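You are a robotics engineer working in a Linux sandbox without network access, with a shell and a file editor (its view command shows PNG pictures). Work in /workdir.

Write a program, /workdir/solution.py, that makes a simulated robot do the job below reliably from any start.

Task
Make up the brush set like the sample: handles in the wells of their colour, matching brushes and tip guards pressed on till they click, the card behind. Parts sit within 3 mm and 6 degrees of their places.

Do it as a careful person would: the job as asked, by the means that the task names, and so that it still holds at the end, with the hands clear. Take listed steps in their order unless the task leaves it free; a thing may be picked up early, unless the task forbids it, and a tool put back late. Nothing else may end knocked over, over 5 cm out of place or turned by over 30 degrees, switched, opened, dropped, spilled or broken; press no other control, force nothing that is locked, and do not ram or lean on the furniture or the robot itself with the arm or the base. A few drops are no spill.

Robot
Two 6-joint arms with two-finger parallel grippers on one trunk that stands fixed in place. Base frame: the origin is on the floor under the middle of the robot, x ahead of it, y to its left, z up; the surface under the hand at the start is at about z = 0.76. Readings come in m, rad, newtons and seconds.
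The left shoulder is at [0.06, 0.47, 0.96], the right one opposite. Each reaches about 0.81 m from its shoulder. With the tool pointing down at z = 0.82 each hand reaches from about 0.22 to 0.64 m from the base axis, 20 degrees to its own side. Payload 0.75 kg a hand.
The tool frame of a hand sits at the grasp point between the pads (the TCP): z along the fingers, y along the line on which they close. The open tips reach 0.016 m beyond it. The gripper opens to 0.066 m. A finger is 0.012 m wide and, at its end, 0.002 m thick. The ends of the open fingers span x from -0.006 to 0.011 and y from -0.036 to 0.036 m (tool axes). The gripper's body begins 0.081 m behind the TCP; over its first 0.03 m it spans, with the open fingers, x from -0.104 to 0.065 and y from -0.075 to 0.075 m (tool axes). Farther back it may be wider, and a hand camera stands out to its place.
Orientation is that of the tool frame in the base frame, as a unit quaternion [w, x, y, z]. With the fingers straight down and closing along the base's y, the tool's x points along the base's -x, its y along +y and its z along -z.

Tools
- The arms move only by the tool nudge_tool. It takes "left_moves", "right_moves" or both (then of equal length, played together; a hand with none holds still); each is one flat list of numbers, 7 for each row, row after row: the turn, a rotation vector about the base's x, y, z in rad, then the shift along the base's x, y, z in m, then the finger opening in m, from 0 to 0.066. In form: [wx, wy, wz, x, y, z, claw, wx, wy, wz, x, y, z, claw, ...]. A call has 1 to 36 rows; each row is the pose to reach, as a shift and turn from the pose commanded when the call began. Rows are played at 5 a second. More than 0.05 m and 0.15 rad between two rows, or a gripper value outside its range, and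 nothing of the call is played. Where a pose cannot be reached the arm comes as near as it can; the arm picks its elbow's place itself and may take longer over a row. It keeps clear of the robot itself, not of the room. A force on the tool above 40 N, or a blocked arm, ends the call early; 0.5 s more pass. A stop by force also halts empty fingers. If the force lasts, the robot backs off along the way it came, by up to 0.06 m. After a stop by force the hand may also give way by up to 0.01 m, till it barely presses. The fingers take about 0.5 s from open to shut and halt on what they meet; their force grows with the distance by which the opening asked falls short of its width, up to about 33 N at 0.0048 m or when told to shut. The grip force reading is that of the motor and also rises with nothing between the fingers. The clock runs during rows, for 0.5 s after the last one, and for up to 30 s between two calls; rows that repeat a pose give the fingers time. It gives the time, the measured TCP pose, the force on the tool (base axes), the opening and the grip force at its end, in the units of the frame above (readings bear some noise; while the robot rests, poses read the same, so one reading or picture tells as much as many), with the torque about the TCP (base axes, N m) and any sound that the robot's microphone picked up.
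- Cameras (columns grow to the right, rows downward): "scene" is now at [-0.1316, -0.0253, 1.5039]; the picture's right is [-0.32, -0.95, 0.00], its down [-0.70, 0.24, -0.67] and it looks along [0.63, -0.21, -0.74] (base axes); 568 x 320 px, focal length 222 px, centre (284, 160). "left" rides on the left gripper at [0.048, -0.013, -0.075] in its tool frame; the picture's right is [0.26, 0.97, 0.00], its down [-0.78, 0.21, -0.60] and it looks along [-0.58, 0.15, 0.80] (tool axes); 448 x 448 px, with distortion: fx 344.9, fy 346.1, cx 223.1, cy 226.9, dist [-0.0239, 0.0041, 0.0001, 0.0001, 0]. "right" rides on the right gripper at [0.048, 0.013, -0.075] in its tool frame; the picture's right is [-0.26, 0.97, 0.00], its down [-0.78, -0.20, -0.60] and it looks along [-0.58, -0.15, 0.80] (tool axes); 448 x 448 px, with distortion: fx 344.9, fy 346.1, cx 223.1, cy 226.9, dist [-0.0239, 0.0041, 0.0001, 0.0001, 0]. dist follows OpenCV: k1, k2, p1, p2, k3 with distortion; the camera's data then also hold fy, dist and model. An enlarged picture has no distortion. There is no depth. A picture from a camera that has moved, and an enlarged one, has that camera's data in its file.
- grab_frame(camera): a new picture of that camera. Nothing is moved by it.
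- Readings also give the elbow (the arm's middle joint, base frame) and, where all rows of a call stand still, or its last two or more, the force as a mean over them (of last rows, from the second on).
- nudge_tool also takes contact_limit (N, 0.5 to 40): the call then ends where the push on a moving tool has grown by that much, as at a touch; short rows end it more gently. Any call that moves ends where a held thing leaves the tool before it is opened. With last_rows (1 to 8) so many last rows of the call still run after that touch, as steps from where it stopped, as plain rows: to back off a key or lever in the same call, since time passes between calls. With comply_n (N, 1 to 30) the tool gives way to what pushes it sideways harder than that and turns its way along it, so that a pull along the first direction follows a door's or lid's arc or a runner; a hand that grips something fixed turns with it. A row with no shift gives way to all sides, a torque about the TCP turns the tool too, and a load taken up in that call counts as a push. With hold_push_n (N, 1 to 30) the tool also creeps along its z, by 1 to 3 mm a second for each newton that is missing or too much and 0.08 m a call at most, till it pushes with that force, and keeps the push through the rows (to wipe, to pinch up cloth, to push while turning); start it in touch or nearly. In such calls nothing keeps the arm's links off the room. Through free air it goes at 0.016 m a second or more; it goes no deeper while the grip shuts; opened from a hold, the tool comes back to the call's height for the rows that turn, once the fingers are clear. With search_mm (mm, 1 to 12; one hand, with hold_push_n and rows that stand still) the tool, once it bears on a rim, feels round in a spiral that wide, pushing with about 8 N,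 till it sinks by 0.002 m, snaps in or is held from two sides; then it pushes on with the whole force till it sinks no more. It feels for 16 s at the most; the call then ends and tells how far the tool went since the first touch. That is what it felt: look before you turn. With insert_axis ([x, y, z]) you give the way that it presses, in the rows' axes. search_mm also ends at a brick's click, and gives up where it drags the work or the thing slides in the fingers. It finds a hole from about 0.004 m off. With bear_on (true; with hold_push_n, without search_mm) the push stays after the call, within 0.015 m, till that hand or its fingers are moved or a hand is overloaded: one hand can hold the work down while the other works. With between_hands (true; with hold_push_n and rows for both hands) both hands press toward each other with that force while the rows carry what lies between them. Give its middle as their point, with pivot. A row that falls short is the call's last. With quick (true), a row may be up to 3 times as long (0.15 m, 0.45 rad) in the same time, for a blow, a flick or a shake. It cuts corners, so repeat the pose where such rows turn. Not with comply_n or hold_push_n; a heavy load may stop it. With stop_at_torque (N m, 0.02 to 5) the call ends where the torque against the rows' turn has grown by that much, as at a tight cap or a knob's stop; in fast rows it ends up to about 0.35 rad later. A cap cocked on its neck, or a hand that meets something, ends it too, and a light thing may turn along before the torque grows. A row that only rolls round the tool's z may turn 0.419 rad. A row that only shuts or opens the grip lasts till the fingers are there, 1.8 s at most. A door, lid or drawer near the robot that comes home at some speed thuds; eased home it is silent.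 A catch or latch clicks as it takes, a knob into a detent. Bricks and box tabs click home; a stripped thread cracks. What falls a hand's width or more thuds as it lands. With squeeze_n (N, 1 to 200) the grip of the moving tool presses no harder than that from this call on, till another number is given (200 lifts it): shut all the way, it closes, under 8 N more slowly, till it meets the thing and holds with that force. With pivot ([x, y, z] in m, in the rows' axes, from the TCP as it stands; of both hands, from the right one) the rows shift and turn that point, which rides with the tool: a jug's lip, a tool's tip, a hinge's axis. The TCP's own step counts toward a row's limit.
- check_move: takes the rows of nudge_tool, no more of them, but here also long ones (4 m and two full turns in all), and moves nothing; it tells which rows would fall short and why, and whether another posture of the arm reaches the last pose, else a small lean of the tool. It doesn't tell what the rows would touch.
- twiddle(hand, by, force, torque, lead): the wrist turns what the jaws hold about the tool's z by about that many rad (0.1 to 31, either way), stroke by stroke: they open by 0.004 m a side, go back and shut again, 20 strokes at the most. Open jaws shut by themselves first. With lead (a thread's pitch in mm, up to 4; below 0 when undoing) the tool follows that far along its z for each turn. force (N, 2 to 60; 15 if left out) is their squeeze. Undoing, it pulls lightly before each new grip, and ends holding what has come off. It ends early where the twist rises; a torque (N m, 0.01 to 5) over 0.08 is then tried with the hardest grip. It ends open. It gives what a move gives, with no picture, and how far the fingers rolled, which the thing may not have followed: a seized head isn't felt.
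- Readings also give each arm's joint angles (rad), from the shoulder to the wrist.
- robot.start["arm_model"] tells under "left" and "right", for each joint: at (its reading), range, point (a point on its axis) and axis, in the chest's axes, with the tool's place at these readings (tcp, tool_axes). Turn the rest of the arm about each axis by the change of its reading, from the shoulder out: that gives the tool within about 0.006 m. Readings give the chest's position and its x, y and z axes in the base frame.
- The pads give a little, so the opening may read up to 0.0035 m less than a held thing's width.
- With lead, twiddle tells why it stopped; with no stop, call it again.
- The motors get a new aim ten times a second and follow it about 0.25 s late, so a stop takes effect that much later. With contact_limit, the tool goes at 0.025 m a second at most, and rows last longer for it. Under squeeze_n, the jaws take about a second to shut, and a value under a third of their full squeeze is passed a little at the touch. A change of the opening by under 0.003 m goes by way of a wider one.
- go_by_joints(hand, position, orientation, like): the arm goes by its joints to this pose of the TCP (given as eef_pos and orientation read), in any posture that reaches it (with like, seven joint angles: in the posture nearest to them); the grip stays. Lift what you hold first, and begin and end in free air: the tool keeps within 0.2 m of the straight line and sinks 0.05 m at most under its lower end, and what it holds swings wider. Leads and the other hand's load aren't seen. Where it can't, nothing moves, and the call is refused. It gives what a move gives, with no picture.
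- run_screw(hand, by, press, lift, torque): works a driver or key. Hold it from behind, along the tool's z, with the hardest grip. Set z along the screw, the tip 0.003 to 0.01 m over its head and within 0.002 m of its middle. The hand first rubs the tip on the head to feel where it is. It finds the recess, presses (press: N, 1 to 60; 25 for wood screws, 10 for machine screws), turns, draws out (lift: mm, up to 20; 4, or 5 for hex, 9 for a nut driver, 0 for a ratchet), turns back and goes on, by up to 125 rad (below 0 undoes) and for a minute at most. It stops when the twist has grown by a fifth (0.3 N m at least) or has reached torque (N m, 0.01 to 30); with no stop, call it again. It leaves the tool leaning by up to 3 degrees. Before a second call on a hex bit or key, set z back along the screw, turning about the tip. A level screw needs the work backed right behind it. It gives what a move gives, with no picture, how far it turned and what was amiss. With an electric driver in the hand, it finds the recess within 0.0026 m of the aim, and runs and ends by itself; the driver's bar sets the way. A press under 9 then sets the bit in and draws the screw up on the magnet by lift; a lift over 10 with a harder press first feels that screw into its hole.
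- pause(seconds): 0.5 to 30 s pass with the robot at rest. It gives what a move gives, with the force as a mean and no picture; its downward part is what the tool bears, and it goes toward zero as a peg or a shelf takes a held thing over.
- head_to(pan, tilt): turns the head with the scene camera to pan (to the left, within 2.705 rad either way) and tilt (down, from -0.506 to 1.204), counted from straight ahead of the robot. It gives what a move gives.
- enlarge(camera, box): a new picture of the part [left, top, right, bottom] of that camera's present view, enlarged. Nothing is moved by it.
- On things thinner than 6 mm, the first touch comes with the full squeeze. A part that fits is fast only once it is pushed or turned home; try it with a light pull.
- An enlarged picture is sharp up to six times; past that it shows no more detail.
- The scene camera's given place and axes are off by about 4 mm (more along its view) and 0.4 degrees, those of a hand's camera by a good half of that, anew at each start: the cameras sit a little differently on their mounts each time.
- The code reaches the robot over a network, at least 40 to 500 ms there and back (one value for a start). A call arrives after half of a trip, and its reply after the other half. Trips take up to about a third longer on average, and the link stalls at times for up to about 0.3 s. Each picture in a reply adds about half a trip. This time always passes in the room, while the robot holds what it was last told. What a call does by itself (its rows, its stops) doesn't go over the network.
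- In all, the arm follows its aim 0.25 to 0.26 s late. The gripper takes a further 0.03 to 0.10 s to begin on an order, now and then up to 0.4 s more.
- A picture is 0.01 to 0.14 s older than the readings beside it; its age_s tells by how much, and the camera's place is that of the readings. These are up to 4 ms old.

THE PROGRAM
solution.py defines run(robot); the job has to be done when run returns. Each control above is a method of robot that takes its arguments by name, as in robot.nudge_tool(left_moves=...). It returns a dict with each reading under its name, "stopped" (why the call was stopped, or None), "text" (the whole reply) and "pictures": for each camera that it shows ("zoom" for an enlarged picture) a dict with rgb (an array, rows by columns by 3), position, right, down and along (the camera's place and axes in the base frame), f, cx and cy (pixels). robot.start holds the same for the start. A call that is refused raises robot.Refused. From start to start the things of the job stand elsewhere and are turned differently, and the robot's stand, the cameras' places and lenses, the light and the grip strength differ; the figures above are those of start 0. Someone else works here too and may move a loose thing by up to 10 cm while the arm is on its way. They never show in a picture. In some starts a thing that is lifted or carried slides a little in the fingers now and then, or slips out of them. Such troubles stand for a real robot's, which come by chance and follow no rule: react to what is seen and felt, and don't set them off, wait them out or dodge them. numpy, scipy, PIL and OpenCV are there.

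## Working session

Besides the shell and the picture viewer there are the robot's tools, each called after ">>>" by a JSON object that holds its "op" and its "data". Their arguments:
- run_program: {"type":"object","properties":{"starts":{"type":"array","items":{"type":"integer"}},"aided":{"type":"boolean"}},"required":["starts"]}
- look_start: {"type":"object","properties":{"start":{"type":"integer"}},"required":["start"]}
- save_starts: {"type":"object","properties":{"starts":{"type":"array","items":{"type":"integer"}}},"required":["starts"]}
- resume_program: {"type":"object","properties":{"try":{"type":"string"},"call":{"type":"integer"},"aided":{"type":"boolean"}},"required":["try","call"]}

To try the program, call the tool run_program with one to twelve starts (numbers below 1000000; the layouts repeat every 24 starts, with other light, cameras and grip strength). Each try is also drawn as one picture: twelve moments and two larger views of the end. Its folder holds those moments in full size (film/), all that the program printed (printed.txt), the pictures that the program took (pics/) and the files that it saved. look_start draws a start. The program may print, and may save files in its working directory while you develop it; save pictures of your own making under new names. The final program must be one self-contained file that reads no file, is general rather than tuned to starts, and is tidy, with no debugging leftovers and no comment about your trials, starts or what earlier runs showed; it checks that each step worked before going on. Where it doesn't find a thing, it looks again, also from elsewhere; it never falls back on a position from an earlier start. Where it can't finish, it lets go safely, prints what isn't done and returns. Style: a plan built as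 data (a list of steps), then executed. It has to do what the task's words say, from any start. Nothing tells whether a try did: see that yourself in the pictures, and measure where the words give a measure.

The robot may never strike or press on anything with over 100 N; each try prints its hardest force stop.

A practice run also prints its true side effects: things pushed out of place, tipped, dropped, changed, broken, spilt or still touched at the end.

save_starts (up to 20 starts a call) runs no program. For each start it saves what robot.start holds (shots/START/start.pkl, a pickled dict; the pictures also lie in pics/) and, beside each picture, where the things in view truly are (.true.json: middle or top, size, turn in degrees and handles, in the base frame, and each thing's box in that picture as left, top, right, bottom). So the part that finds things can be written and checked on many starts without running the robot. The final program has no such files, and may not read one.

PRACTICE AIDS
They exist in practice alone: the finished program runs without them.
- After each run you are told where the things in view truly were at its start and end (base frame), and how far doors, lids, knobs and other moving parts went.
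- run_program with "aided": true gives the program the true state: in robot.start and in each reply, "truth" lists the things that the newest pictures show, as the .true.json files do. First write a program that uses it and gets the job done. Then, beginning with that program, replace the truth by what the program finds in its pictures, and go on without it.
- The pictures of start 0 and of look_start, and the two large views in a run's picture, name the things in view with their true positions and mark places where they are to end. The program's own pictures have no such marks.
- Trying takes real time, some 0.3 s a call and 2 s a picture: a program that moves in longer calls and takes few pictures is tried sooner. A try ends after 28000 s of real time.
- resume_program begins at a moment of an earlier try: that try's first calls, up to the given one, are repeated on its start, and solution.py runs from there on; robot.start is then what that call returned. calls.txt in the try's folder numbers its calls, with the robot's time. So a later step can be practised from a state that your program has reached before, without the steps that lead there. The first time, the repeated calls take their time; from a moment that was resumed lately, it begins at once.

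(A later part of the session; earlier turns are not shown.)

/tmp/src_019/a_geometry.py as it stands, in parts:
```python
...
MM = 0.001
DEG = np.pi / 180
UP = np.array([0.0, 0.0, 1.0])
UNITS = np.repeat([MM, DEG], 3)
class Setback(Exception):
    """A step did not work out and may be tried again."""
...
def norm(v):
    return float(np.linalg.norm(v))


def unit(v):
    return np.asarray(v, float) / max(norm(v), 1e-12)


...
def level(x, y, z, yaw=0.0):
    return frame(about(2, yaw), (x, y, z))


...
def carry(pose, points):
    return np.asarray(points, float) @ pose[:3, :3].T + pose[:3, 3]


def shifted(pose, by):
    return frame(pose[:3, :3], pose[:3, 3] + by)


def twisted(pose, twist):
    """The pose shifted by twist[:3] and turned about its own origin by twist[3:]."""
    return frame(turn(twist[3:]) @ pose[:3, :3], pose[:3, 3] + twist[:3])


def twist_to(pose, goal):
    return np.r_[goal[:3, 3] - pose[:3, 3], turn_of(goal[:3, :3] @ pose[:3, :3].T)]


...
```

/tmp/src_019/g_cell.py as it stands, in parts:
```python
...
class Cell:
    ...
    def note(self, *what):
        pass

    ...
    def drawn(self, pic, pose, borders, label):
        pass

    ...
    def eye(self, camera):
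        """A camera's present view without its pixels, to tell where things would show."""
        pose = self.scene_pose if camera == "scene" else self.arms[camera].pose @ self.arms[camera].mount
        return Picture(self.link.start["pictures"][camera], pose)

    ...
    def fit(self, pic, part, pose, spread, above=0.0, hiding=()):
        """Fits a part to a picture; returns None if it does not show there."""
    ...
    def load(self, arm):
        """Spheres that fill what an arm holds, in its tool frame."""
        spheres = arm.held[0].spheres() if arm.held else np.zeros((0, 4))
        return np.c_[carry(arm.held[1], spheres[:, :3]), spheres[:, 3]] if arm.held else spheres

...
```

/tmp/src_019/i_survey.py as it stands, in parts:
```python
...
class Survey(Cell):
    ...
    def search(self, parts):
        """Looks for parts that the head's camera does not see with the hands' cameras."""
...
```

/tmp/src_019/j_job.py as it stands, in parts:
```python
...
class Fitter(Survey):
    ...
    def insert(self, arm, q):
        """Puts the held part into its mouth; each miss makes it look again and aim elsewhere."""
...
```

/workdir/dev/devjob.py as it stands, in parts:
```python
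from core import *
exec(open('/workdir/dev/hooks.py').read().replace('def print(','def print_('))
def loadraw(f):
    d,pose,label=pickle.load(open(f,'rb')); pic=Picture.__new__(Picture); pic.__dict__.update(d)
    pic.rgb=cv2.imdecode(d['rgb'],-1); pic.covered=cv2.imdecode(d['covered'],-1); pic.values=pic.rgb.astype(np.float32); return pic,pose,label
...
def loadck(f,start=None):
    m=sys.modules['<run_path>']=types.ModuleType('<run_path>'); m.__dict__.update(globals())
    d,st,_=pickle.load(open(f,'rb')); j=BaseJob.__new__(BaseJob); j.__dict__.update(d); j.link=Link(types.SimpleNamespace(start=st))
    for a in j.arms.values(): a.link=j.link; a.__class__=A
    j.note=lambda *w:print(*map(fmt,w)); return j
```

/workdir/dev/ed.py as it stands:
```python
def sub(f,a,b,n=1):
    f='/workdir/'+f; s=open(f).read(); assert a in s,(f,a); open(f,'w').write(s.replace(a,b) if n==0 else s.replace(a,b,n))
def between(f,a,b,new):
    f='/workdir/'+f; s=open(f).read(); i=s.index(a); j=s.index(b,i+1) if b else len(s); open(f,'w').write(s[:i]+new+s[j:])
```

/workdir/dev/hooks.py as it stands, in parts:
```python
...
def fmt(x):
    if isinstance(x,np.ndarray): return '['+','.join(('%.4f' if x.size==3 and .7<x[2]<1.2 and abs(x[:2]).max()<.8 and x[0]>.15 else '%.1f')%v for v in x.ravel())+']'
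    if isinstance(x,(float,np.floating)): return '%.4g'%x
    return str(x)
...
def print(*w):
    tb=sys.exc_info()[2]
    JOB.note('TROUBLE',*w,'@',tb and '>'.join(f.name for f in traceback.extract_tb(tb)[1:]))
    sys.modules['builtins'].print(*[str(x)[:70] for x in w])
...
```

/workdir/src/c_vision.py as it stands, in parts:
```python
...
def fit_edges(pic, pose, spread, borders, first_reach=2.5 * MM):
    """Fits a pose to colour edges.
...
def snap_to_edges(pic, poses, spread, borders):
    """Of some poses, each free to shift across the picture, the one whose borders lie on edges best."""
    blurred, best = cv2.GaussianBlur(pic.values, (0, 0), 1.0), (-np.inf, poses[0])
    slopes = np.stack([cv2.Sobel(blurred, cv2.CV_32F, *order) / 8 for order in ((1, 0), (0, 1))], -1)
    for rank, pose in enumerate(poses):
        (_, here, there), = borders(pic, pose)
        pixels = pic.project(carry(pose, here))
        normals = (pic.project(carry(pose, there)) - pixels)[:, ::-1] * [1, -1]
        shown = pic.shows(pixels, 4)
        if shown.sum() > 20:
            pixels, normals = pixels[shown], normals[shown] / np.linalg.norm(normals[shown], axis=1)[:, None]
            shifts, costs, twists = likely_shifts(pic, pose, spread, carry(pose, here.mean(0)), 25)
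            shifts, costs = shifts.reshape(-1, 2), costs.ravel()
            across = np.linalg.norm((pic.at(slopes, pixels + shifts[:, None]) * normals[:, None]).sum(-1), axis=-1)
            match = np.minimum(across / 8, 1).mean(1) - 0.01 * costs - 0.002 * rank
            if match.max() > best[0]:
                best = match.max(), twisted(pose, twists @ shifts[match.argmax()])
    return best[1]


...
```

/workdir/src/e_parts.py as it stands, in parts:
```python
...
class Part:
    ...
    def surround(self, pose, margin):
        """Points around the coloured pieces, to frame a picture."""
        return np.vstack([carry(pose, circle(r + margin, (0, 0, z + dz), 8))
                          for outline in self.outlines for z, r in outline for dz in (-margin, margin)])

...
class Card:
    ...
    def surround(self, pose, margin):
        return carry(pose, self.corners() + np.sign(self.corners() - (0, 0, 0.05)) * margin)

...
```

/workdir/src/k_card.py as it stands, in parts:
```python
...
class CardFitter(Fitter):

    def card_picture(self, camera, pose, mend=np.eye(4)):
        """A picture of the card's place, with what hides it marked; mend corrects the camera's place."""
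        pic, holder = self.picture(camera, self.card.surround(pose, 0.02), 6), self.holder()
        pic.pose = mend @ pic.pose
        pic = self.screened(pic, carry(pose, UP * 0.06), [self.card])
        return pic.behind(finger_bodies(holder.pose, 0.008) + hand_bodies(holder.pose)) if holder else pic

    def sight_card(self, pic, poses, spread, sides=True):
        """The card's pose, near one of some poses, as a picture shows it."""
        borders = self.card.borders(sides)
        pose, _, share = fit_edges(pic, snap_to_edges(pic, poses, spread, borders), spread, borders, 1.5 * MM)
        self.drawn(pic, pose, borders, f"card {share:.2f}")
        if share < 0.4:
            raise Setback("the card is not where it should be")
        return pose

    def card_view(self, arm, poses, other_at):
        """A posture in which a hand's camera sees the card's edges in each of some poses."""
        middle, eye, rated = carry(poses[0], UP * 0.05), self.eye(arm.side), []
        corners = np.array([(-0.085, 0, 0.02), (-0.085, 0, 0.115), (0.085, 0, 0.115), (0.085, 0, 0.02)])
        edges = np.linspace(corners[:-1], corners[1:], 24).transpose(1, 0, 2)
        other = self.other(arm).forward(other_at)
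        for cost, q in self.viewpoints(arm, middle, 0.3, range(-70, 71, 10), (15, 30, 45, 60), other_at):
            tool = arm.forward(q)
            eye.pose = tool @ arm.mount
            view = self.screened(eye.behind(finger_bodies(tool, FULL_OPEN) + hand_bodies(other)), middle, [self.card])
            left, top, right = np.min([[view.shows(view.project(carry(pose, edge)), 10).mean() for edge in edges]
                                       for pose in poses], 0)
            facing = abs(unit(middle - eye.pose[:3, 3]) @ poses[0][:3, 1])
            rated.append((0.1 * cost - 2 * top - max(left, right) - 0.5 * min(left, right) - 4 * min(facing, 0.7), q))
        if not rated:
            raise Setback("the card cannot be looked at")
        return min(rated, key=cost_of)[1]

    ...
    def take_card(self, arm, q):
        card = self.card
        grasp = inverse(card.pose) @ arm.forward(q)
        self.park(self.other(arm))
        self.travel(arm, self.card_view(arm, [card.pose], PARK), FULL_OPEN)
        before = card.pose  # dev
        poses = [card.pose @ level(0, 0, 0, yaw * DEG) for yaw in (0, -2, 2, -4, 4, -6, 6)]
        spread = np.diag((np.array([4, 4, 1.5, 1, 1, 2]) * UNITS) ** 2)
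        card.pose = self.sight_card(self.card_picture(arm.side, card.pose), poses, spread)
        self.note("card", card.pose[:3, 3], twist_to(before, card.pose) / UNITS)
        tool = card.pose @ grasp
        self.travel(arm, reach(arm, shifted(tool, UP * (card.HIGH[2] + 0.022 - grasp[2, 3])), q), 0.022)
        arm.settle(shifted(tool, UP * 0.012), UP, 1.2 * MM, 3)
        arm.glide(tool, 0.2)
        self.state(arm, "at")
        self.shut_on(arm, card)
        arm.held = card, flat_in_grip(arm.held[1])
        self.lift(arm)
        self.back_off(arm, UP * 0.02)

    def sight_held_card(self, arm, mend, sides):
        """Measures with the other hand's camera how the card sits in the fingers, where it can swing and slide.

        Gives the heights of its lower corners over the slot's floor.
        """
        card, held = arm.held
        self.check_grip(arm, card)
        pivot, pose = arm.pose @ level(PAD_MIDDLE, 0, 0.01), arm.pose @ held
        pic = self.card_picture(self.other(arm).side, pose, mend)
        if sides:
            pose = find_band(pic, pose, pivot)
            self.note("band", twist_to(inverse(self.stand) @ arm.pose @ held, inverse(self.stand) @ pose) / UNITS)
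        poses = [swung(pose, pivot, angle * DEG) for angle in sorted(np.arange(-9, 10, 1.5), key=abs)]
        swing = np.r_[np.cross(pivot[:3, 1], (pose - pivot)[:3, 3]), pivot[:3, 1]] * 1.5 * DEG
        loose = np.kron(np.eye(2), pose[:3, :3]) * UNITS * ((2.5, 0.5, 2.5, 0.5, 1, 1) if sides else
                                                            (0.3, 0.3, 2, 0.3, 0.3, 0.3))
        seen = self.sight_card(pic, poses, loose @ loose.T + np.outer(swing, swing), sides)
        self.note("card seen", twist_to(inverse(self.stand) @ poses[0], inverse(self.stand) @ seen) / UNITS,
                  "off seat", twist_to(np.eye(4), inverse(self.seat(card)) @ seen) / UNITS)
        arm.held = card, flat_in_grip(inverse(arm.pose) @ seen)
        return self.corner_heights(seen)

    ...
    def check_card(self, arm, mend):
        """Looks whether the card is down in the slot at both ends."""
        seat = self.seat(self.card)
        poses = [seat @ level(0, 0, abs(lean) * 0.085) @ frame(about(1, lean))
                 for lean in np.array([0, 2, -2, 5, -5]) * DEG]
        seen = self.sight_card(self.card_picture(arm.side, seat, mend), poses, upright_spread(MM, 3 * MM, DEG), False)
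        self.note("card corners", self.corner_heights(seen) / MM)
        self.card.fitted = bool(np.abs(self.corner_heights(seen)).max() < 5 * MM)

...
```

```bash
cd /workdir; python3 - <<'EOF'
import sys; sys.path.insert(0,'/workdir/dev')
from ed import *
K='src/k_card.py'
between(K,'''        poses = [card.pose @ level(0, 0, 0, yaw''','''        self.note("card", card.pose''','''        card.pose = self.sight_standing_card(self.card_picture(arm.side, card.pose, 0.03))
''')
sub(K,'def card_picture(self, camera, pose, mend=np.eye(4)):','def card_picture(self, camera, pose, margin, mend=np.eye(4)):')
sub(K,'self.card.surround(pose, 0.02), 6)','self.card.surround(pose, margin), 6)')
sub(K,'pose, mend)\n        if sides','pose, 0.02, mend)\n        if sides')
sub(K,'seat, mend), poses','seat, 0.02, mend), poses')
between(K,'    def sight_card(self','    def card_view','''    def sight_card(self, pic, choices, spread, sides=True, least=0.4):
        """The card's pose as a picture shows it; each of the choices is a list of poses to begin from."""
        borders = self.card.borders(sides)
        pose, _, share = max((fit_edges(pic, snap_to_edges(pic, poses, spread, borders), spread, borders, 1.5 * MM)
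                              for poses in choices), key=lambda fit: fit[2])
        self.drawn(pic, pose, borders, f"card {share:.2f}")
        if share < least:
            raise Setback("the card is not where it should be")
        return pose

    def sight_standing_card(self, pic):
        ray = unit(carry(self.card.pose, UP * 0.07) - pic.pose[:3, 3])
        choices = [[shifted(self.card.pose, ray * depth * MM) @ level(0, 0, 0, yaw * DEG) for yaw in (0, -2, 2, -4, 4, -6, -8)]
                   for depth in (0, -7, 7, -14, 14)]
        return self.sight_card(pic, choices, np.diag((np.array([6, 6, 4, 0.7, 0.7, 2]) * UNITS) ** 2), least=0.55)

''')
sub(K,'self.sight_card(pic, poses, loose','self.sight_card(pic, [poses], loose')
sub(K,'0.02, mend), poses, upright','0.02, mend), [poses], upright')
sub('src/c_vision.py','carry(pose, here.mean(0)), 25)','carry(pose, here.mean(0)), 35)')
EOF
cd dev; cat > t44.py <<'EOF'
from devjob import *
rng=np.random.default_rng(int(sys.argv[1]))
for d in sorted(glob.glob('/workdir/runs/019_start*')+glob.glob('/workdir/runs/021_start*'))[int(sys.argv[1])::2]:
    L=open(d+'/log.txt').read(); m=re.search(r'#(\d+) plan card',L)
    if not m: continue
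    cks=sorted(int(re.findall(r'ck_(\d+)',f)[0]) for f in glob.glob(d+'/ck_*'))
    j=loadck(f'{d}/ck_{[c for c in cks if c<int(m[1])][-1]}.pkl'); P=j.card.pose
    f=[f for f in sorted(glob.glob(d+'/raw/*.pkl')) if pickle.load(open(f,'rb'))[2].startswith('card')][0]
    pic,pose,label=loadraw(f); sh=[]; j.drawn=lambda a,b,c,l: sh.append(l[5:])
    t=time.time(); ref=j.sight_standing_card(pic); t=time.time()-t; r=[]
    for k in range(4):
        j.card.pose=twisted(P,rng.normal(0,1,6)*UNITS*[6,6,3,.3,.3,1])
        try: p=j.sight_standing_card(pic); r.append('%.1f'%(norm(carry(p,(.074,0,.09))-carry(ref,(.074,0,.09)))/MM))
        except Setback: r.append('X')
    print(d[-7:],label,fmt(twist_to(P,ref)/UNITS),'%.1fs'%t,*sh,'|',*r,flush=True)
EOF
(python3 t44.py 0 > /tmp/o0 2>&1 &); python3 t44.py 1 > /tmp/o1 2>&1; sleep 15; cat /tmp/o0 /tmp/o1
```

```text
start32 card 0.99 [-1.7,3.0,-0.2,-0.4,0.0,-4.9] 4.5s 0.99 0.99 0.99 0.99 0.99 | 0.1 0.2 1.4 1.4
start35 card 0.98 [-1.8,-6.8,-2.7,-0.2,0.0,-3.9] 5.0s 0.98 0.98 0.98 0.98 0.98 | 0.1 0.2 0.3 0.3
start38 card 0.98 [-3.2,-2.1,-0.9,0.1,-0.1,-5.1] 4.7s 0.99 0.98 0.99 0.98 0.99 | 0.3 0.3 0.3 0.2
start40 card 0.98 [-2.3,-3.8,-0.8,-0.2,0.1,-5.0] 4.2s 0.99 0.97 0.97 0.98 0.99 | 1.8 1.8 0.1 0.0
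start37 card 0.36 [-6.5,-12.5,-6.1,-1.4,-0.7,-5.7] 3.9s 0.97 0.97 0.97 0.96 0.97 | 0.2 0.6 1.8 0.0
start44 card 0.96 [-1.3,-4.2,-1.0,-0.4,0.1,-4.6] 4.6s 0.99 0.95 0.99 0.94 0.94 | 3.7 0.1 1.7 1.7
start46 card 0.95 [3.7,2.8,-0.4,0.2,0.2,-4.4] 5.3s 0.95 0.96 0.95 0.95 0.95 | 0.0 0.2 1.7 0.1
start64 card 0.98 [-2.9,-5.4,-2.1,-0.1,0.3,-5.5] 3.9s 0.98 0.97 0.98 0.98 0.97 | 0.7 0.8 0.3 0.0
start34 card 0.98 [-1.1,-3.0,1.0,0.5,-0.2,-2.4] 4.2s 0.99 0.99 0.99 0.99 0.99 | 0.0 0.2 0.1 1.5
start36 card 0.98 [3.1,-0.3,0.9,0.2,0.0,-4.2] 4.1s 0.99 0.98 0.99 0.98 0.99 | 1.7 0.2 1.7 0.0
start39 card 0.95 [-5.3,-5.9,0.2,-0.8,-0.5,-4.2] 4.2s 0.98 0.98 0.98 0.98 0.98 | 0.1 0.2 0.4 1.4
start43 card 0.99 [1.0,1.3,-0.6,0.1,-0.3,-4.2] 5.3s 0.99 0.99 0.99 0.99 0.99 | 0.0 0.0 1.6 1.6
start45 card 0.67 [-5.2,-13.4,-7.0,-0.3,0.6,-4.1] 4.3s 0.99 0.99 0.87 0.98 0.98 | 0.5 1.8 1.2 1.2
start47 card 0.98 [0.6,-3.1,-0.9,0.1,0.1,-4.5] 5.9s 0.99 0.99 0.98 0.99 0.99 | 0.5 0.5 0.3 1.9
start66 card 0.98 [-3.2,-5.9,-2.3,-0.3,-0.0,-3.3] 4.1s 0.98 0.99 0.98 0.99 0.99 | 0.5 0.0 0.1 0.1
```

```bash
cd /workdir; wc -l src/*.py; cat src/k_card.py
```

```text
   104 src/a_geometry.py
   264 src/b_arm.py
   227 src/c_vision.py
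   127 src/d_stand.py
   127 src/e_parts.py
   157 src/f_room.py
   289 src/g_cell.py
   183 src/h_find.py
   230 src/i_survey.py
   369 src/j_job.py
   238 src/k_card.py
    87 src/l_plan.py
  2402 total
# ---------------------------------------------------------------- the card

# The card is taken near an end, clear of the brushes: at these heights, with these tilts of the fingers.
CARD_GRIP_X = 0.074
CARD_GRIPS = [(0.102, tilt) for tilt in (25, 30, 35, 45, 55)] + [(0.07, tilt) for tilt in (55, 65, 78)]

# Places of the card's lower corner under the hand: mm toward the slot's far end, behind the slot and
# above the ledge; then the degrees by which the far corner is raised.
CARD_WAITING, CARD_POISED = (0, 20, 22, 0), (5, 6, 10, 5)
CARD_ENTERING = ((5, 6, 2, 5),                           # just over the ledge
                 (5, -4.5, 1.5, 5),                      # against the step
                 (5, -3, -3.5, 5))                       # down it into the slot
CARD_SINKING = ((5, -1, -7, 5), (-3.5, 0, -7, 5),        # against the slot's near end
                (-2, 0, -14, 2.5), (-1.5, 0, -SLOT_DEPTH / MM, 0))
CARD_AIMS = ((0, 0, 0), (-2, -2, 1.5), (0, 2, -1.5), (3, -4, 0), (0, 0, -3), (0, -2, 3))      # for further tries


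def flat_in_grip(held):
    """A card's pose in the tool frame, set into the plane between the pads."""
    normal = np.array([0, np.sign(held[1, 1]), 0])
    grip = carry(inverse(held), (0, 0, 0)) * (1, 0, 1)
    axes = turn(turn_between(held[:3, 1], normal)) @ held[:3, :3]
    return frame(axes, -axes @ grip)


def swung(pose, pivot, angle):
    """A pose turned about the line on which the fingers close."""
    return pivot @ frame(about(1, angle)) @ inverse(pivot) @ pose


def find_band(pic, pose, pivot):
    """Of the poses that a held card may have swung and slid to, the one that has the band's colour there."""
    xs, zs = np.linspace(-0.082, 0.082, 24), np.linspace(Card.BAND + 3 * MM, Card.HIGH[2] - 3 * MM, 5)
    inside = [(x, 0, z) for x in xs for z in zs[[0, -1]]] + [(x, 0, z) for x in xs[[0, -1]] for z in zs]
    outside = [(x, 0, z) for x in xs for z in zs[[0, -1]] + (-7 * MM, 7 * MM)]
    outside += [(x, 0, z) for x in (-0.089, 0.089) for z in zs]
    slides = grid((-0.015, -0.045), (0.016, 0.01), 2.5 * MM, 0).reshape(-1, 3)[:, [0, 2, 1]]
    votes, signs = np.clip(vividness(pic.values, None) / 0.7, 0, 1) - 0.4, np.repeat([1, -1], len(inside))
    rated = []
    for angle in np.arange(-30, 31, 2) * DEG:
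        turned = swung(pose, pivot, angle)
        pixels = pic.project(carry(turned, slides[:, None] + (inside + outside)))
        match = (pic.at(votes, pixels) * pic.shows(pixels) * signs).sum(1)
        match -= 50 * np.linalg.norm(slides, axis=1) + 3 * abs(angle)
        rated.append((-match.max(), turned @ level(*slides[match.argmax()])))
    return min(rated, key=cost_of)[1]


class CardFitter(Fitter):

    def card_picture(self, camera, pose, margin, mend=np.eye(4)):
        """A picture of the card's place, with what hides it marked; mend corrects the camera's place."""
        pic, holder = self.picture(camera, self.card.surround(pose, margin), 6), self.holder()
        pic.pose = mend @ pic.pose
        pic = self.screened(pic, carry(pose, UP * 0.06), [self.card])
        return pic.behind(finger_bodies(holder.pose, 0.008) + hand_bodies(holder.pose)) if holder else pic

    def sight_card(self, pic, choices, spread, sides=True, least=0.4):
        """The card's pose as a picture shows it; each of the choices is a list of poses to begin from."""
        borders = self.card.borders(sides)
        pose, _, share = max((fit_edges(pic, snap_to_edges(pic, poses, spread, borders), spread, borders, 1.5 * MM)
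                              for poses in choices), key=lambda fit: fit[2])
        self.drawn(pic, pose, borders, f"card {share:.2f}")
        if share < least:
            raise Setback("the card is not where it should be")
        return pose

    def sight_standing_card(self, pic):
        ray = unit(carry(self.card.pose, UP * 0.07) - pic.pose[:3, 3])
        choices = [[shifted(self.card.pose, ray * depth * MM) @ level(0, 0, 0, yaw * DEG) for yaw in (0, -2, 2, -4, 4, -6, -8)]
                   for depth in (0, -7, 7, -14, 14)]
        return self.sight_card(pic, choices, np.diag((np.array([6, 6, 4, 0.7, 0.7, 2]) * UNITS) ** 2), least=0.55)

    def card_view(self, arm, poses, other_at):
        """A posture in which a hand's camera sees the card's edges in each of some poses."""
        middle, eye, rated = carry(poses[0], UP * 0.05), self.eye(arm.side), []
        corners = np.array([(-0.085, 0, 0.02), (-0.085, 0, 0.115), (0.085, 0, 0.115), (0.085, 0, 0.02)])
        edges = np.linspace(corners[:-1], corners[1:], 24).transpose(1, 0, 2)
        other = self.other(arm).forward(other_at)
        for cost, q in self.viewpoints(arm, middle, 0.3, range(-70, 71, 10), (15, 30, 45, 60), other_at):
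            tool = arm.forward(q)
            eye.pose = tool @ arm.mount
            view = self.screened(eye.behind(finger_bodies(tool, FULL_OPEN) + hand_bodies(other)), middle, [self.card])
            left, top, right = np.min([[view.shows(view.project(carry(pose, edge)), 10).mean() for edge in edges]
                                       for pose in poses], 0)
            facing = abs(unit(middle - eye.pose[:3, 3]) @ poses[0][:3, 1])
            rated.append((0.1 * cost - 2 * top - max(left, right) - 0.5 * min(left, right) - 4 * min(facing, 0.7), q))
        if not rated:
            raise Setback("the card cannot be looked at")
        return min(rated, key=cost_of)[1]

    def card_stances(self, arm, grasp):
        return stances(arm, [self.seat(self.card) @ grasp], self.solids(arm, [self.card], BOARD, PARK), 0.004, RISE, 0.02)

    def choose_card_grip(self):
        """The arm and the posture with which the card is the easiest to take and to bring to the slot."""
        plans = []
        for arm in self.arms.values():
            solids = self.solids(arm, [self.card], BOARD, PARK)
            for end in (1, -1):
                for height, tilt in CARD_GRIPS:
                    axes = tool_axes(np.pi * (end > 0), tilt * DEG)
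                    grasp = frame(axes, (CARD_GRIP_X * end, 0, height) - axes @ (PAD_MIDDLE, 0, 0.007))
                    plans += [(taking + leaving + 0.2 * norm((q - there)[3:]), arm, q)
                              for taking, _, q in stances(arm, [self.card.pose @ grasp], solids, 0.02, 0, 0.04)
                              for leaving, _, there in self.card_stances(arm, grasp)]
        if not plans:
            raise Setback("no hand can bring the card to the slot")
        self.note("plan card", *min(plans, key=cost_of)[::2])
        return min(plans, key=cost_of)[1:]

    def take_card(self, arm, q):
        card = self.card
        grasp = inverse(card.pose) @ arm.forward(q)
        self.park(self.other(arm))
        self.travel(arm, self.card_view(arm, [card.pose], PARK), FULL_OPEN)
        before = card.pose  # dev
        card.pose = self.sight_standing_card(self.card_picture(arm.side, card.pose, 0.03))
        self.note("card", card.pose[:3, 3], twist_to(before, card.pose) / UNITS)
        tool = card.pose @ grasp
        self.travel(arm, reach(arm, shifted(tool, UP * (card.HIGH[2] + 0.022 - grasp[2, 3])), q), 0.022)
        arm.settle(shifted(tool, UP * 0.012), UP, 1.2 * MM, 3)
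        arm.glide(tool, 0.2)
        self.state(arm, "at")
        self.shut_on(arm, card)
        arm.held = card, flat_in_grip(arm.held[1])
        self.lift(arm)
        self.back_off(arm, UP * 0.02)

    def sight_held_card(self, arm, mend, sides):
        """Measures with the other hand's camera how the card sits in the fingers, where it can swing and slide.

        Gives the heights of its lower corners over the slot's floor.
        """
        card, held = arm.held
        self.check_grip(arm, card)
        pivot, pose = arm.pose @ level(PAD_MIDDLE, 0, 0.01), arm.pose @ held
        pic = self.card_picture(self.other(arm).side, pose, 0.02, mend)
        if sides:
            pose = find_band(pic, pose, pivot)
            self.note("band", twist_to(inverse(self.stand) @ arm.pose @ held, inverse(self.stand) @ pose) / UNITS)
        poses = [swung(pose, pivot, angle * DEG) for angle in sorted(np.arange(-9, 10, 1.5), key=abs)]
        swing = np.r_[np.cross(pivot[:3, 1], (pose - pivot)[:3, 3]), pivot[:3, 1]] * 1.5 * DEG
        loose = np.kron(np.eye(2), pose[:3, :3]) * UNITS * ((2.5, 0.5, 2.5, 0.5, 1, 1) if sides else
                                                            (0.3, 0.3, 2, 0.3, 0.3, 0.3))
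        seen = self.sight_card(pic, [poses], loose @ loose.T + np.outer(swing, swing), sides)
        self.note("card seen", twist_to(inverse(self.stand) @ poses[0], inverse(self.stand) @ seen) / UNITS,
                  "off seat", twist_to(np.eye(4), inverse(self.seat(card)) @ seen) / UNITS)
        arm.held = card, flat_in_grip(inverse(arm.pose) @ seen)
        return self.corner_heights(seen)

    def corner_heights(self, pose):
        return carry(inverse(self.seat(self.card)) @ pose, [(-0.085, 0, 0), (0.085, 0, 0)])[:, 2]

    def match_views(self, arm):
        """Takes the stand's pose from the hand that holds the card; gives what mends the other one's view to it."""
        with suppress(Setback):
            self.move_stand(self.fit_set(self.picture(arm.side), self.stand))
        return self.stand @ inverse(self.fit_set(self.picture(self.other(arm).side), self.stand))

    def slot_card(self, arm):
        """Feels the card's near corner into the slot and to its end, then swings the rest down."""
        card, watcher = self.card, self.other(arm)
        end = np.sign(inverse(arm.held[1])[0, 3])
        corner = np.array([end * 0.085, 0, 0])

        def card_at(place, aim=(0, 0, 0)):
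            toward, behind, above = np.add(place[:3], aim) * MM
            raised = frame(about(1, end * place[3] * DEG), corner + (-end * toward, behind, above))
            return self.mouth(card) @ raised @ level(*-corner)

        def move(places, aim=(0, 0, 0)):
            for place in places:
                arm.glide(card_at(place, aim) @ inverse(arm.held[1]), 0.1)
                self.state(arm, f"card {place} {(carry(inverse(self.mouth(card)) @ arm.pose @ arm.held[1], corner) - corner).round(4) / MM}")

        def corner_within(behind, depth):
            _, y, z = carry(inverse(self.mouth(card)) @ self.pose_of(card), corner)
            return y < behind and z < -depth

        self.check_grip(arm, card)
        found = self.card_stances(arm, inverse(arm.held[1]))
        if not found:
            raise Setback("the card cannot be brought to the slot as it is held")
        near = min(found, key=lambda stance: stance[0] + 0.2 * norm(stance[2] - arm.target))[2]
        waiting = reach(arm, card_at(CARD_WAITING) @ inverse(arm.held[1]), near)
        post = self.card_view(watcher, [card_at(CARD_WAITING), self.seat(card)], waiting)
        self.travel(watcher, post, FULL_OPEN, 0.025)
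        self.fit_set(self.picture(watcher.side), self.stand)
        if self.way_to(arm, waiting, arm.opening, 0.012) is None:
            self.park(watcher)
        self.travel(arm, waiting, margin=0.012)
        if norm(watcher.target - post) > 0.01:
            self.travel(watcher, post, FULL_OPEN, 0.025)
        for aim in CARD_AIMS:
            mend = self.match_views(arm)
            self.sight_held_card(arm, mend, True)
            move([CARD_WAITING, CARD_POISED], aim)
            arm.settle(card_at(CARD_POISED, aim) @ inverse(arm.held[1]), UP, MM, 4)
            move(CARD_ENTERING, aim)
            if corner_within(5 * MM, -2 * MM):
                move(CARD_SINKING[:1], aim)
            if corner_within(5 * MM, 3.5 * MM):
                move(CARD_SINKING[1:], np.multiply(aim, (1, 0.5, 0)))
                if self.sight_held_card(arm, mend, False).max() < SLOT_DEPTH - 8 * MM:
                    break
            self.back_off(arm, UP * (0.012 + max(0, (self.mouth(card) - self.pose_of(card))[2, 3] + 0.008)))
            move([CARD_WAITING])
        else:
            raise Setback("the card does not go into the slot")
        move(CARD_SINKING[-1:], (1, 0, 0))
        self.let_go(arm, 0.009, RISE)
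        card.pose, card.sunk = self.seat(card), HIDDEN_WHEN_FITTED["card"]
        self.check_card(watcher, mend)

    def check_card(self, arm, mend):
        """Looks whether the card is down in the slot at both ends."""
        seat = self.seat(self.card)
        poses = [seat @ level(0, 0, abs(lean) * 0.085) @ frame(about(1, lean))
                 for lean in np.array([0, 2, -2, 5, -5]) * DEG]
        seen = self.sight_card(self.card_picture(arm.side, seat, 0.02, mend), [poses], upright_spread(MM, 3 * MM, DEG), False)
        self.note("card corners", self.corner_heights(seen) / MM)
        self.card.fitted = bool(np.abs(self.corner_heights(seen)).max() < 5 * MM)

    def fit_card(self):
        """Does the next thing toward having the card in the slot."""
        card = self.at_work = self.card
        if self.holder():
            return self.slot_card(self.holder())
        if card.pose is None:
            return self.search([card])
        if self.near_seat(card, card.pose, 0.01):
            left = self.arms["left"]
            self.park(self.other(left))
            self.travel(left, self.card_view(left, [card.pose], PARK), FULL_OPEN, 0.025)
            self.check_card(left, np.eye(4))
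        if not card.fitted:
            self.take_card(*self.choose_card_grip())
```

```bash
cd /workdir; cat src/l_plan.py; cat src/i_survey.py
```

```text
# ---------------------------------------------------------------- the plan

class Job(CardFitter):

    def all_fitted(self, kind):
        return all(part.fitted for part in self.parts.values() if part.kind == kind)

    def recover(self):
        """After a setback: takes stock of what the hands hold and gets them out of harm's way."""
        part, self.at_work = self.at_work, None
        if part:
            part.troubles += 1
        for arm in self.arms.values():
            arm.lose_aim()
            if arm.held and not arm.grips:
                arm.held[0].pose, arm.held = self.pose_of(arm.held[0]), None
            if not arm.held and arm.opening == 0:
                arm.grip(arm.width + 0.016)
            if norm(arm.target - PARK) > 0.2:
                self.back_off(arm, (UP if arm.held else -arm.pose[:3, 2]) * RISE)
            if arm.held and arm.held[0].troubles % 3 == 0:
                self.put_away(arm)

    def put_away(self, arm):
        """Leaves what a hand holds on a bare spot or else where it was taken."""
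        part = arm.held[0]
        if part.kind in ("handle", "guard"):
            with suppress(Setback):
                return self.stand_aside(arm, self.spots)
        tool = arm.forward(arm.taken_at)
        self.travel(arm, reach(arm, shifted(tool, UP * RISE), arm.taken_at))
        arm.settle(shifted(tool, UP * 0.018))
        with suppress(Stopped):
            arm.glide(tool, 0.15, contact_limit=12)
        self.let_go(arm)

    def leave_off(self):
        """Ends with empty hands that are clear of the work."""
        for arm in self.arms.values():
            for _ in range(3):
                try:
                    if arm.held:
                        self.put_away(arm)
                    self.park(arm)
                except Setback as trouble:
                    print(trouble)
                    arm.lose_aim()


Step = namedtuple("Step", "task act is_done arguments")

PLAN = [
    Step("learn where the hands truly are", Job.calibrate_arms, lambda job: job.calibrated, ()),
    Step("put the handles into the wells of their colour", Job.fit_next, Job.all_fitted, ("handle",)),
    Step("press the brushes into the handles", Job.fit_next, Job.all_fitted, ("brush",)),
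    Step("press the tip guards onto the brushes", Job.fit_next, Job.all_fitted, ("guard",)),
    Step("stand the card in the slot behind them", Job.fit_card, lambda job: job.card.fitted, ()),
]
MOST_ACTS, MOST_SETBACKS = 80, 16


def steps_left(job):
    return [step for step in PLAN if not step.is_done(job, *step.arguments)]


def run(robot):
    """Works through the plan. After each step and each setback it looks anew at what is left to do."""
    job, step, setbacks, shaken = Job(robot), None, 0, False
    for _ in range(MOST_ACTS):
        try:
            if shaken:
                shaken = False
                job.recover()
            if step not in steps_left(job):
                job.survey()
                if not steps_left(job):
                    break
                step = steps_left(job)[0]
            step.act(job, *step.arguments)
        except Setback as trouble:
            print(trouble)
            step, setbacks, shaken = None, setbacks + 1, True
            if setbacks >= MOST_SETBACKS:
                break
    job.leave_off()
    for step in steps_left(job):
        print("not done:", step.task)
# ---------------------------------------------------------------- knowing where things are

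HEAD = {"pan": -0.2, "tilt": 0.95}
TILES = [np.array([(x, y, z) for x, z in ((0.24, TABLE), (0.56, TABLE + 0.13)) for y in (left, left - 0.38)])
         for left in (0.36, 0.04, -0.3)]
SHARED_AREA = np.array([0.32, -0.1]), np.array([0.46, 0.12])       # where both hands reach

# What a part goes on, the height of that one's mouth, and how deep it goes.
SEATS = {"handle": (None, 0.0, WELL_DEPTH), "brush": ("handle", 0.08, 0.014),
         "guard": ("brush", 0.134, 0.008), "card": (None, 0.0, SLOT_DEPTH)}
HIDDEN_WHEN_FITTED = {"handle": WELL_DEPTH + 2 * MM, "brush": 0.014, "guard": 0.0, "card": SLOT_DEPTH + LEDGE}


class Survey(Cell):

    def __init__(self, robot):
        super().__init__(robot)
        self.spots = []

    def base(self, part):
        return self.parts.get((SEATS[part.kind][0], part.colour))

    def mouth(self, part):
        """Where the lower end of a part enters what it goes on."""
        if part.kind == "card":
            return self.stand @ level(0, SLOT_Y, -LEDGE)
        if part.kind == "handle":
            return self.stand @ level(*WELLS[part.colour])
        return self.base(part).pose @ level(0, 0, SEATS[part.kind][1])

    def seat(self, part):
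        return self.mouth(part) @ level(0, 0, -SEATS[part.kind][2])

    def near_seat(self, part, pose, within):
        return (pose is not None and self.calibrated and (self.base(part) is None or self.base(part).fitted)
                and norm(pose[:3, 3] - self.seat(part)[:3, 3]) < within)

    def loose(self, kinds=tuple(OUTLINES)):
        held = [arm.held[0] for arm in self.arms.values() if arm.held]
        return [p for p in self.parts.values() if p.kind in kinds and not p.fitted and p not in held]

    def survey(self):
        """Parks the hands, looks over the bench and brings all places up to date."""
        if self.scene_pose is None:
            for arm in self.arms.values():
                arm.jump(PARK)
            self.link.call("head_to", **HEAD)
            self.picture("scene")
        for arm in self.arms.values():
            self.park(arm)
        tiles = [self.picture("scene", corners, 6) for corners in TILES]
        if not self.near_seat(self.card, self.card.pose, 0.01):      # in its slot, the card hides the wells
            self.locate_stand(tiles)
        self.check_fitted()
        if self.card in self.loose(["card"]):
            self.locate_card(tiles)
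        missing = [part for part in self.loose() if not self.left_on_seat(part)]
        for part in missing:
            part.pose = None
        self.locate_parts(tiles, missing)
        self.note_fixtures()
        self.find_spots(tiles[0])
        for pic in tiles:  # dev
            self.drawn(self.screened(pic, pic.pose[:3, 3] + 10), None, None, "tile")

    def locate_stand(self, tiles):
        filled = [colour for colour in COLOURS if self.parts["handle", colour].fitted]
        score, pose = max((find_stand(pic, filled) for pic in tiles), key=lambda found: found[0])
        self.note("stand score", score)
        if score < 1.0:
            raise Setback("the stand is not to be seen")
        if self.calibrated and norm(twist_to(self.stand, pose) / UNITS) < 6:
            pose = self.stand
        pic = self.picture("scene", carry(pose, [*circle(0.11, (0, 0, 0), 8), UP * 0.06]), 6)
        seen = self.fit_set(pic, pose)
        seen = level(*pic.at_height(pic.project(seen[:3, 3]), STAND_TOP), yaw_of(seen))
        if not self.calibrated or norm(twist_to(self.stand, seen) / UNITS) > 2.5:
            self.move_stand(seen)

    def check_fitted(self):
        """Looks whether the handles, brushes and guards that have been fitted are still in their places."""
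        fitted = [part for part in self.parts.values() if part.fitted and part is not self.card]
        if fitted:
            pic = self.picture("scene", carry(self.stand, [*circle(0.11, (0, 0, 0), 8), UP * 0.22]), 6)
            for part in fitted:
                part.pose, part.spread = self.seat(part), upright_spread(MM, MM, 0.5 * DEG)
            for part in fitted:
                self.note("shows", part.name, self.shows_on_seat(pic, part))
                if self.base(part) and not self.base(part).fitted or self.shows_on_seat(pic, part) < 0.35:
                    print(f"the {part.name} is not in its place")
                    part.fitted = False

    def shows_on_seat(self, pic, part):
        """How well a part shows in its place, from 0 to 1; a half where other things hide that."""
        seat = self.seat(part)
        low, high = {"handle": (0.045, 0.075), "brush": (0.018, 0.03), "guard": (0.005, 0.012)}[part.kind]
        marks = carry(seat, np.linspace(UP * low, UP * high, 8))
        own = [other for other in self.parts.values() if other.colour == part.colour]
        if self.screened(pic, marks.mean(0), own).shows(pic.project(marks)).mean() < 0.8:
            return 0.5
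        share = colour_share(pic, part.colour, grid((-0.004,) * 2, (0.005,) * 2, MM, 0)[:, :, None] + marks).max()
        return min(share, 0.2 + bristly(pic, part, seat)) if part.kind == "brush" else share

    def left_on_seat(self, part):
        """Whether a part that was last seen over its place is now found sitting there."""
        if not self.near_seat(part, part.pose, 0.06):
            return False
        if self.shows_on_seat(self.picture("scene", part.surround(self.seat(part), 0.12), 6), part) < 0.7:
            return False
        part.pose, part.spread = self.seat(part), upright_spread(MM, 2 * MM, DEG)
        part.sunk, part.fitted, part.doubtful = HIDDEN_WHEN_FITTED[part.kind], part.kind == "handle", False
        return True

    def locate_card(self, pics):
        found = [pose for pic in pics for pose in find_cards(pic, self.card)]
        if not self.near_seat(self.card, self.card.pose, 0.01):
            self.card.pose, self.card.sunk = min(found, key=lambda pose: pose[0, 3], default=None), SOCKET["card"][0]

    def without_known(self, pic, sought):
        """The picture with all that is known to be there, and has a colour, marked as covered."""
        bodies = [carry(self.stand, circle(RING_OUTER + 4 * MM, well, 12)) for well in WELLS.values()]
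        for part in self.parts.values():
            if part not in sought and part.pose is not None:
                pose = self.pose_of(part)
                bodies.append(carry(pose, part.corners(0.06)) if part is self.card else part.surround(pose, 3 * MM))
        return pic.behind(bodies)

    def locate_parts(self, pics, sought, around=None):
        """Looks for parts in pictures, the bigger ones first; all over the bench or around a point."""
        pics = [self.without_known(pic, sought) for pic in pics]
        for colour in {part.colour for part in sought}:
            seen = [patch for pic in pics for patch in patches(pic, colour, 40, 2600)]
            for part in (part for part in sought if part.colour == colour):
                ways = [(*explain(patch, part), patch.pic) for patch in seen]
                ways = [way for way in ways if way[0] > 0.45
                        and all(norm(part.middle(way[1]) - place) > 0.012 for place in part.not_at)
                        and (around is None or norm(part.middle(way[1]) - around) < 0.04)]
                if ways:
                    score, part.pose, part.sunk, pic = max(ways, key=lambda way: way[0])
                    part.spread = seen_spread(pic, part, part.pose)
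                    part.doubtful = not upright(part.pose) or part.troubles > 0
                    seen = [patch for patch in seen
                            if norm(patch.pic.project(part.middle(part.pose)) - patch.middle)
                            > 0.012 * patch.pic.scale(part.pose[:3, 3])]
                    self.note("found", part.name, part.pose[:3, 3], upright(part.pose), part.sunk, score)

    def note_fixtures(self):
        """Notes the sockets that parts stand in, and how far back the work reaches."""
        standing = [part for part in self.loose() if part.pose is not None]
        self.sockets = [socket for socket in self.sockets
                        if all(norm((socket[0] - part.pose)[:2, 3]) > 0.02 for part in standing)]
        self.sockets += [(level(*part.pose[:2, 3], BOARD), (0, 0, part.sunk), SOCKET[part.kind][1])
                         for part in standing if part.sunk and part.pose[2, 3] < STAND_TOP]
        depths = [part.pose[0, 3] + 0.09 for part in standing] + [self.stand[0, 3] + 0.13, self.clutter or 0]
        self.clutter = max(depths + [self.card.pose[0, 3] + 0.125] * (self.card.pose is not None))

    def find_spots(self, pic):
        """Some bare places, apart from each other, where one hand can leave a part for the other."""
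        places, room = bare_spots(pic, *SHARED_AREA)
        things = [s for s in self.solids(self.arms["right"])[1:] if s[0][2, 3] < STAND_TOP + 0.1]
        gap = gaps(things, places[:, None] + UP * 0.01, 0)
        far = np.max([np.linalg.norm((places - arm.shoulder)[:, :2], axis=1) for arm in self.arms.values()], 0)
        cost = far + 2 * np.maximum(0.05 - gap, 0) + 3 * np.maximum(0.028 - room, 0)
        self.spots = []
        for place in places[[i for i in np.argsort(cost) if gap[i] > 0.018]]:
            if len(self.spots) < 5 and all(norm(place - spot) > 0.035 for spot in self.spots):
                self.spots.append(place)
        self.note("spots", *self.spots)

    def clear_views(self, arm, part, distance):
        """Rated postures from which a hand's camera sees a part, each with the way that it looks."""
        middle, eye, out = part.middle(part.pose), self.eye(arm.side), []
        marks = part.surround(part.pose, 2 * MM)
        for cost, q in self.viewpoints(arm, middle, distance, range(-80, 81, 20), (0, 15, 30)):
            tool = arm.forward(q)
            eye.pose = tool @ arm.mount
            view = self.screened(eye.behind(finger_bodies(tool, FULL_OPEN)), middle, [part])
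            out.append((0.2 * cost - 4 * view.shows(view.project(marks), 10).mean(), unit(middle - eye.pose[:3, 3]), q))
        return out

    def inspect(self, part):
        """Looks at a part from close by and from two sides, to tell how it rests."""
        options = [(arm, self.clear_views(arm, part, 0.19)) for arm in self.arms.values()]
        arm, views = min(options, key=lambda option: min((view[0] for view in option[1]), default=99))
        if not views:
            raise Setback(f"no hand can look at the {part.name}")
        self.park(self.other(arm))
        _, first, q = min(views, key=lambda view: view[0] + 2 * view[1][2] + abs(view[1] @ part.pose[:3, 2]))
        self.travel(arm, q, FULL_OPEN)
        middle = part.middle(part.pose)
        pic = self.picture(arm.side, middle + circle(0.1 if part.kind == "brush" else 0.06, (0, 0, 0), 8), 2)
        part.pose = None
        self.locate_parts([pic], [part], middle)
        if part.pose is None:
            part.not_at.append(middle)
            raise Setback(f"the {part.name} is not where it seemed to be")
        self.tell_ends(pic, part)
        self.travel(arm, min(views, key=lambda view: view[0] + 6 * max(view[1] @ first, 0.75))[2])
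        self.sight(arm, part, upright_spread(MM, MM, DEG))
        part.doubtful = False

    def tell_ends(self, pic, part):
        """Fits a part to a picture; if it lies, either way round."""
        poses = [part.pose]
        if not upright(part.pose) and part.kind != "brush":
            poses.append(part.pose @ level(0, 0, part.drums[0][1]) @ frame(about(1, np.pi)))
        fits = [self.fit(pic, part, pose, seen_spread(pic, part, pose), part.sunk) for pose in poses]
        if not any(fits):
            raise Setback(f"cannot tell how the {part.name} rests")
        part.pose, part.spread, _ = max(filter(None, fits), key=lambda seen: groove(pic, seen.pose)
                                        if part.kind == "handle" else seen.share)

    def search(self, parts):
        """Looks for parts that the head's camera does not see with the hands' cameras."""
        for side, y in (("right", self.stand[1, 3]), ("left", self.stand[1, 3] + 0.1), ("right", -0.42),
                        ("left", 0.2), ("right", -0.58)):
            arm = self.arms[side]
            for x in (0.46, 0.34):
                for _, q in self.viewpoints(arm, np.array([x, y, BOARD]), 0.36, (0, -20, 20), (0, 10, 20, 30))[:1]:
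                    self.park(self.other(arm))
                    self.travel(arm, q, FULL_OPEN, 0.03)
                    if self.card in parts:
                        self.locate_card([self.picture(side)])
                    else:
                        self.locate_parts([self.picture(side)], parts)
                    if any(part.pose is not None for part in parts):
                        return
        raise Setback(f"the {parts[0].name} is not to be found")
```

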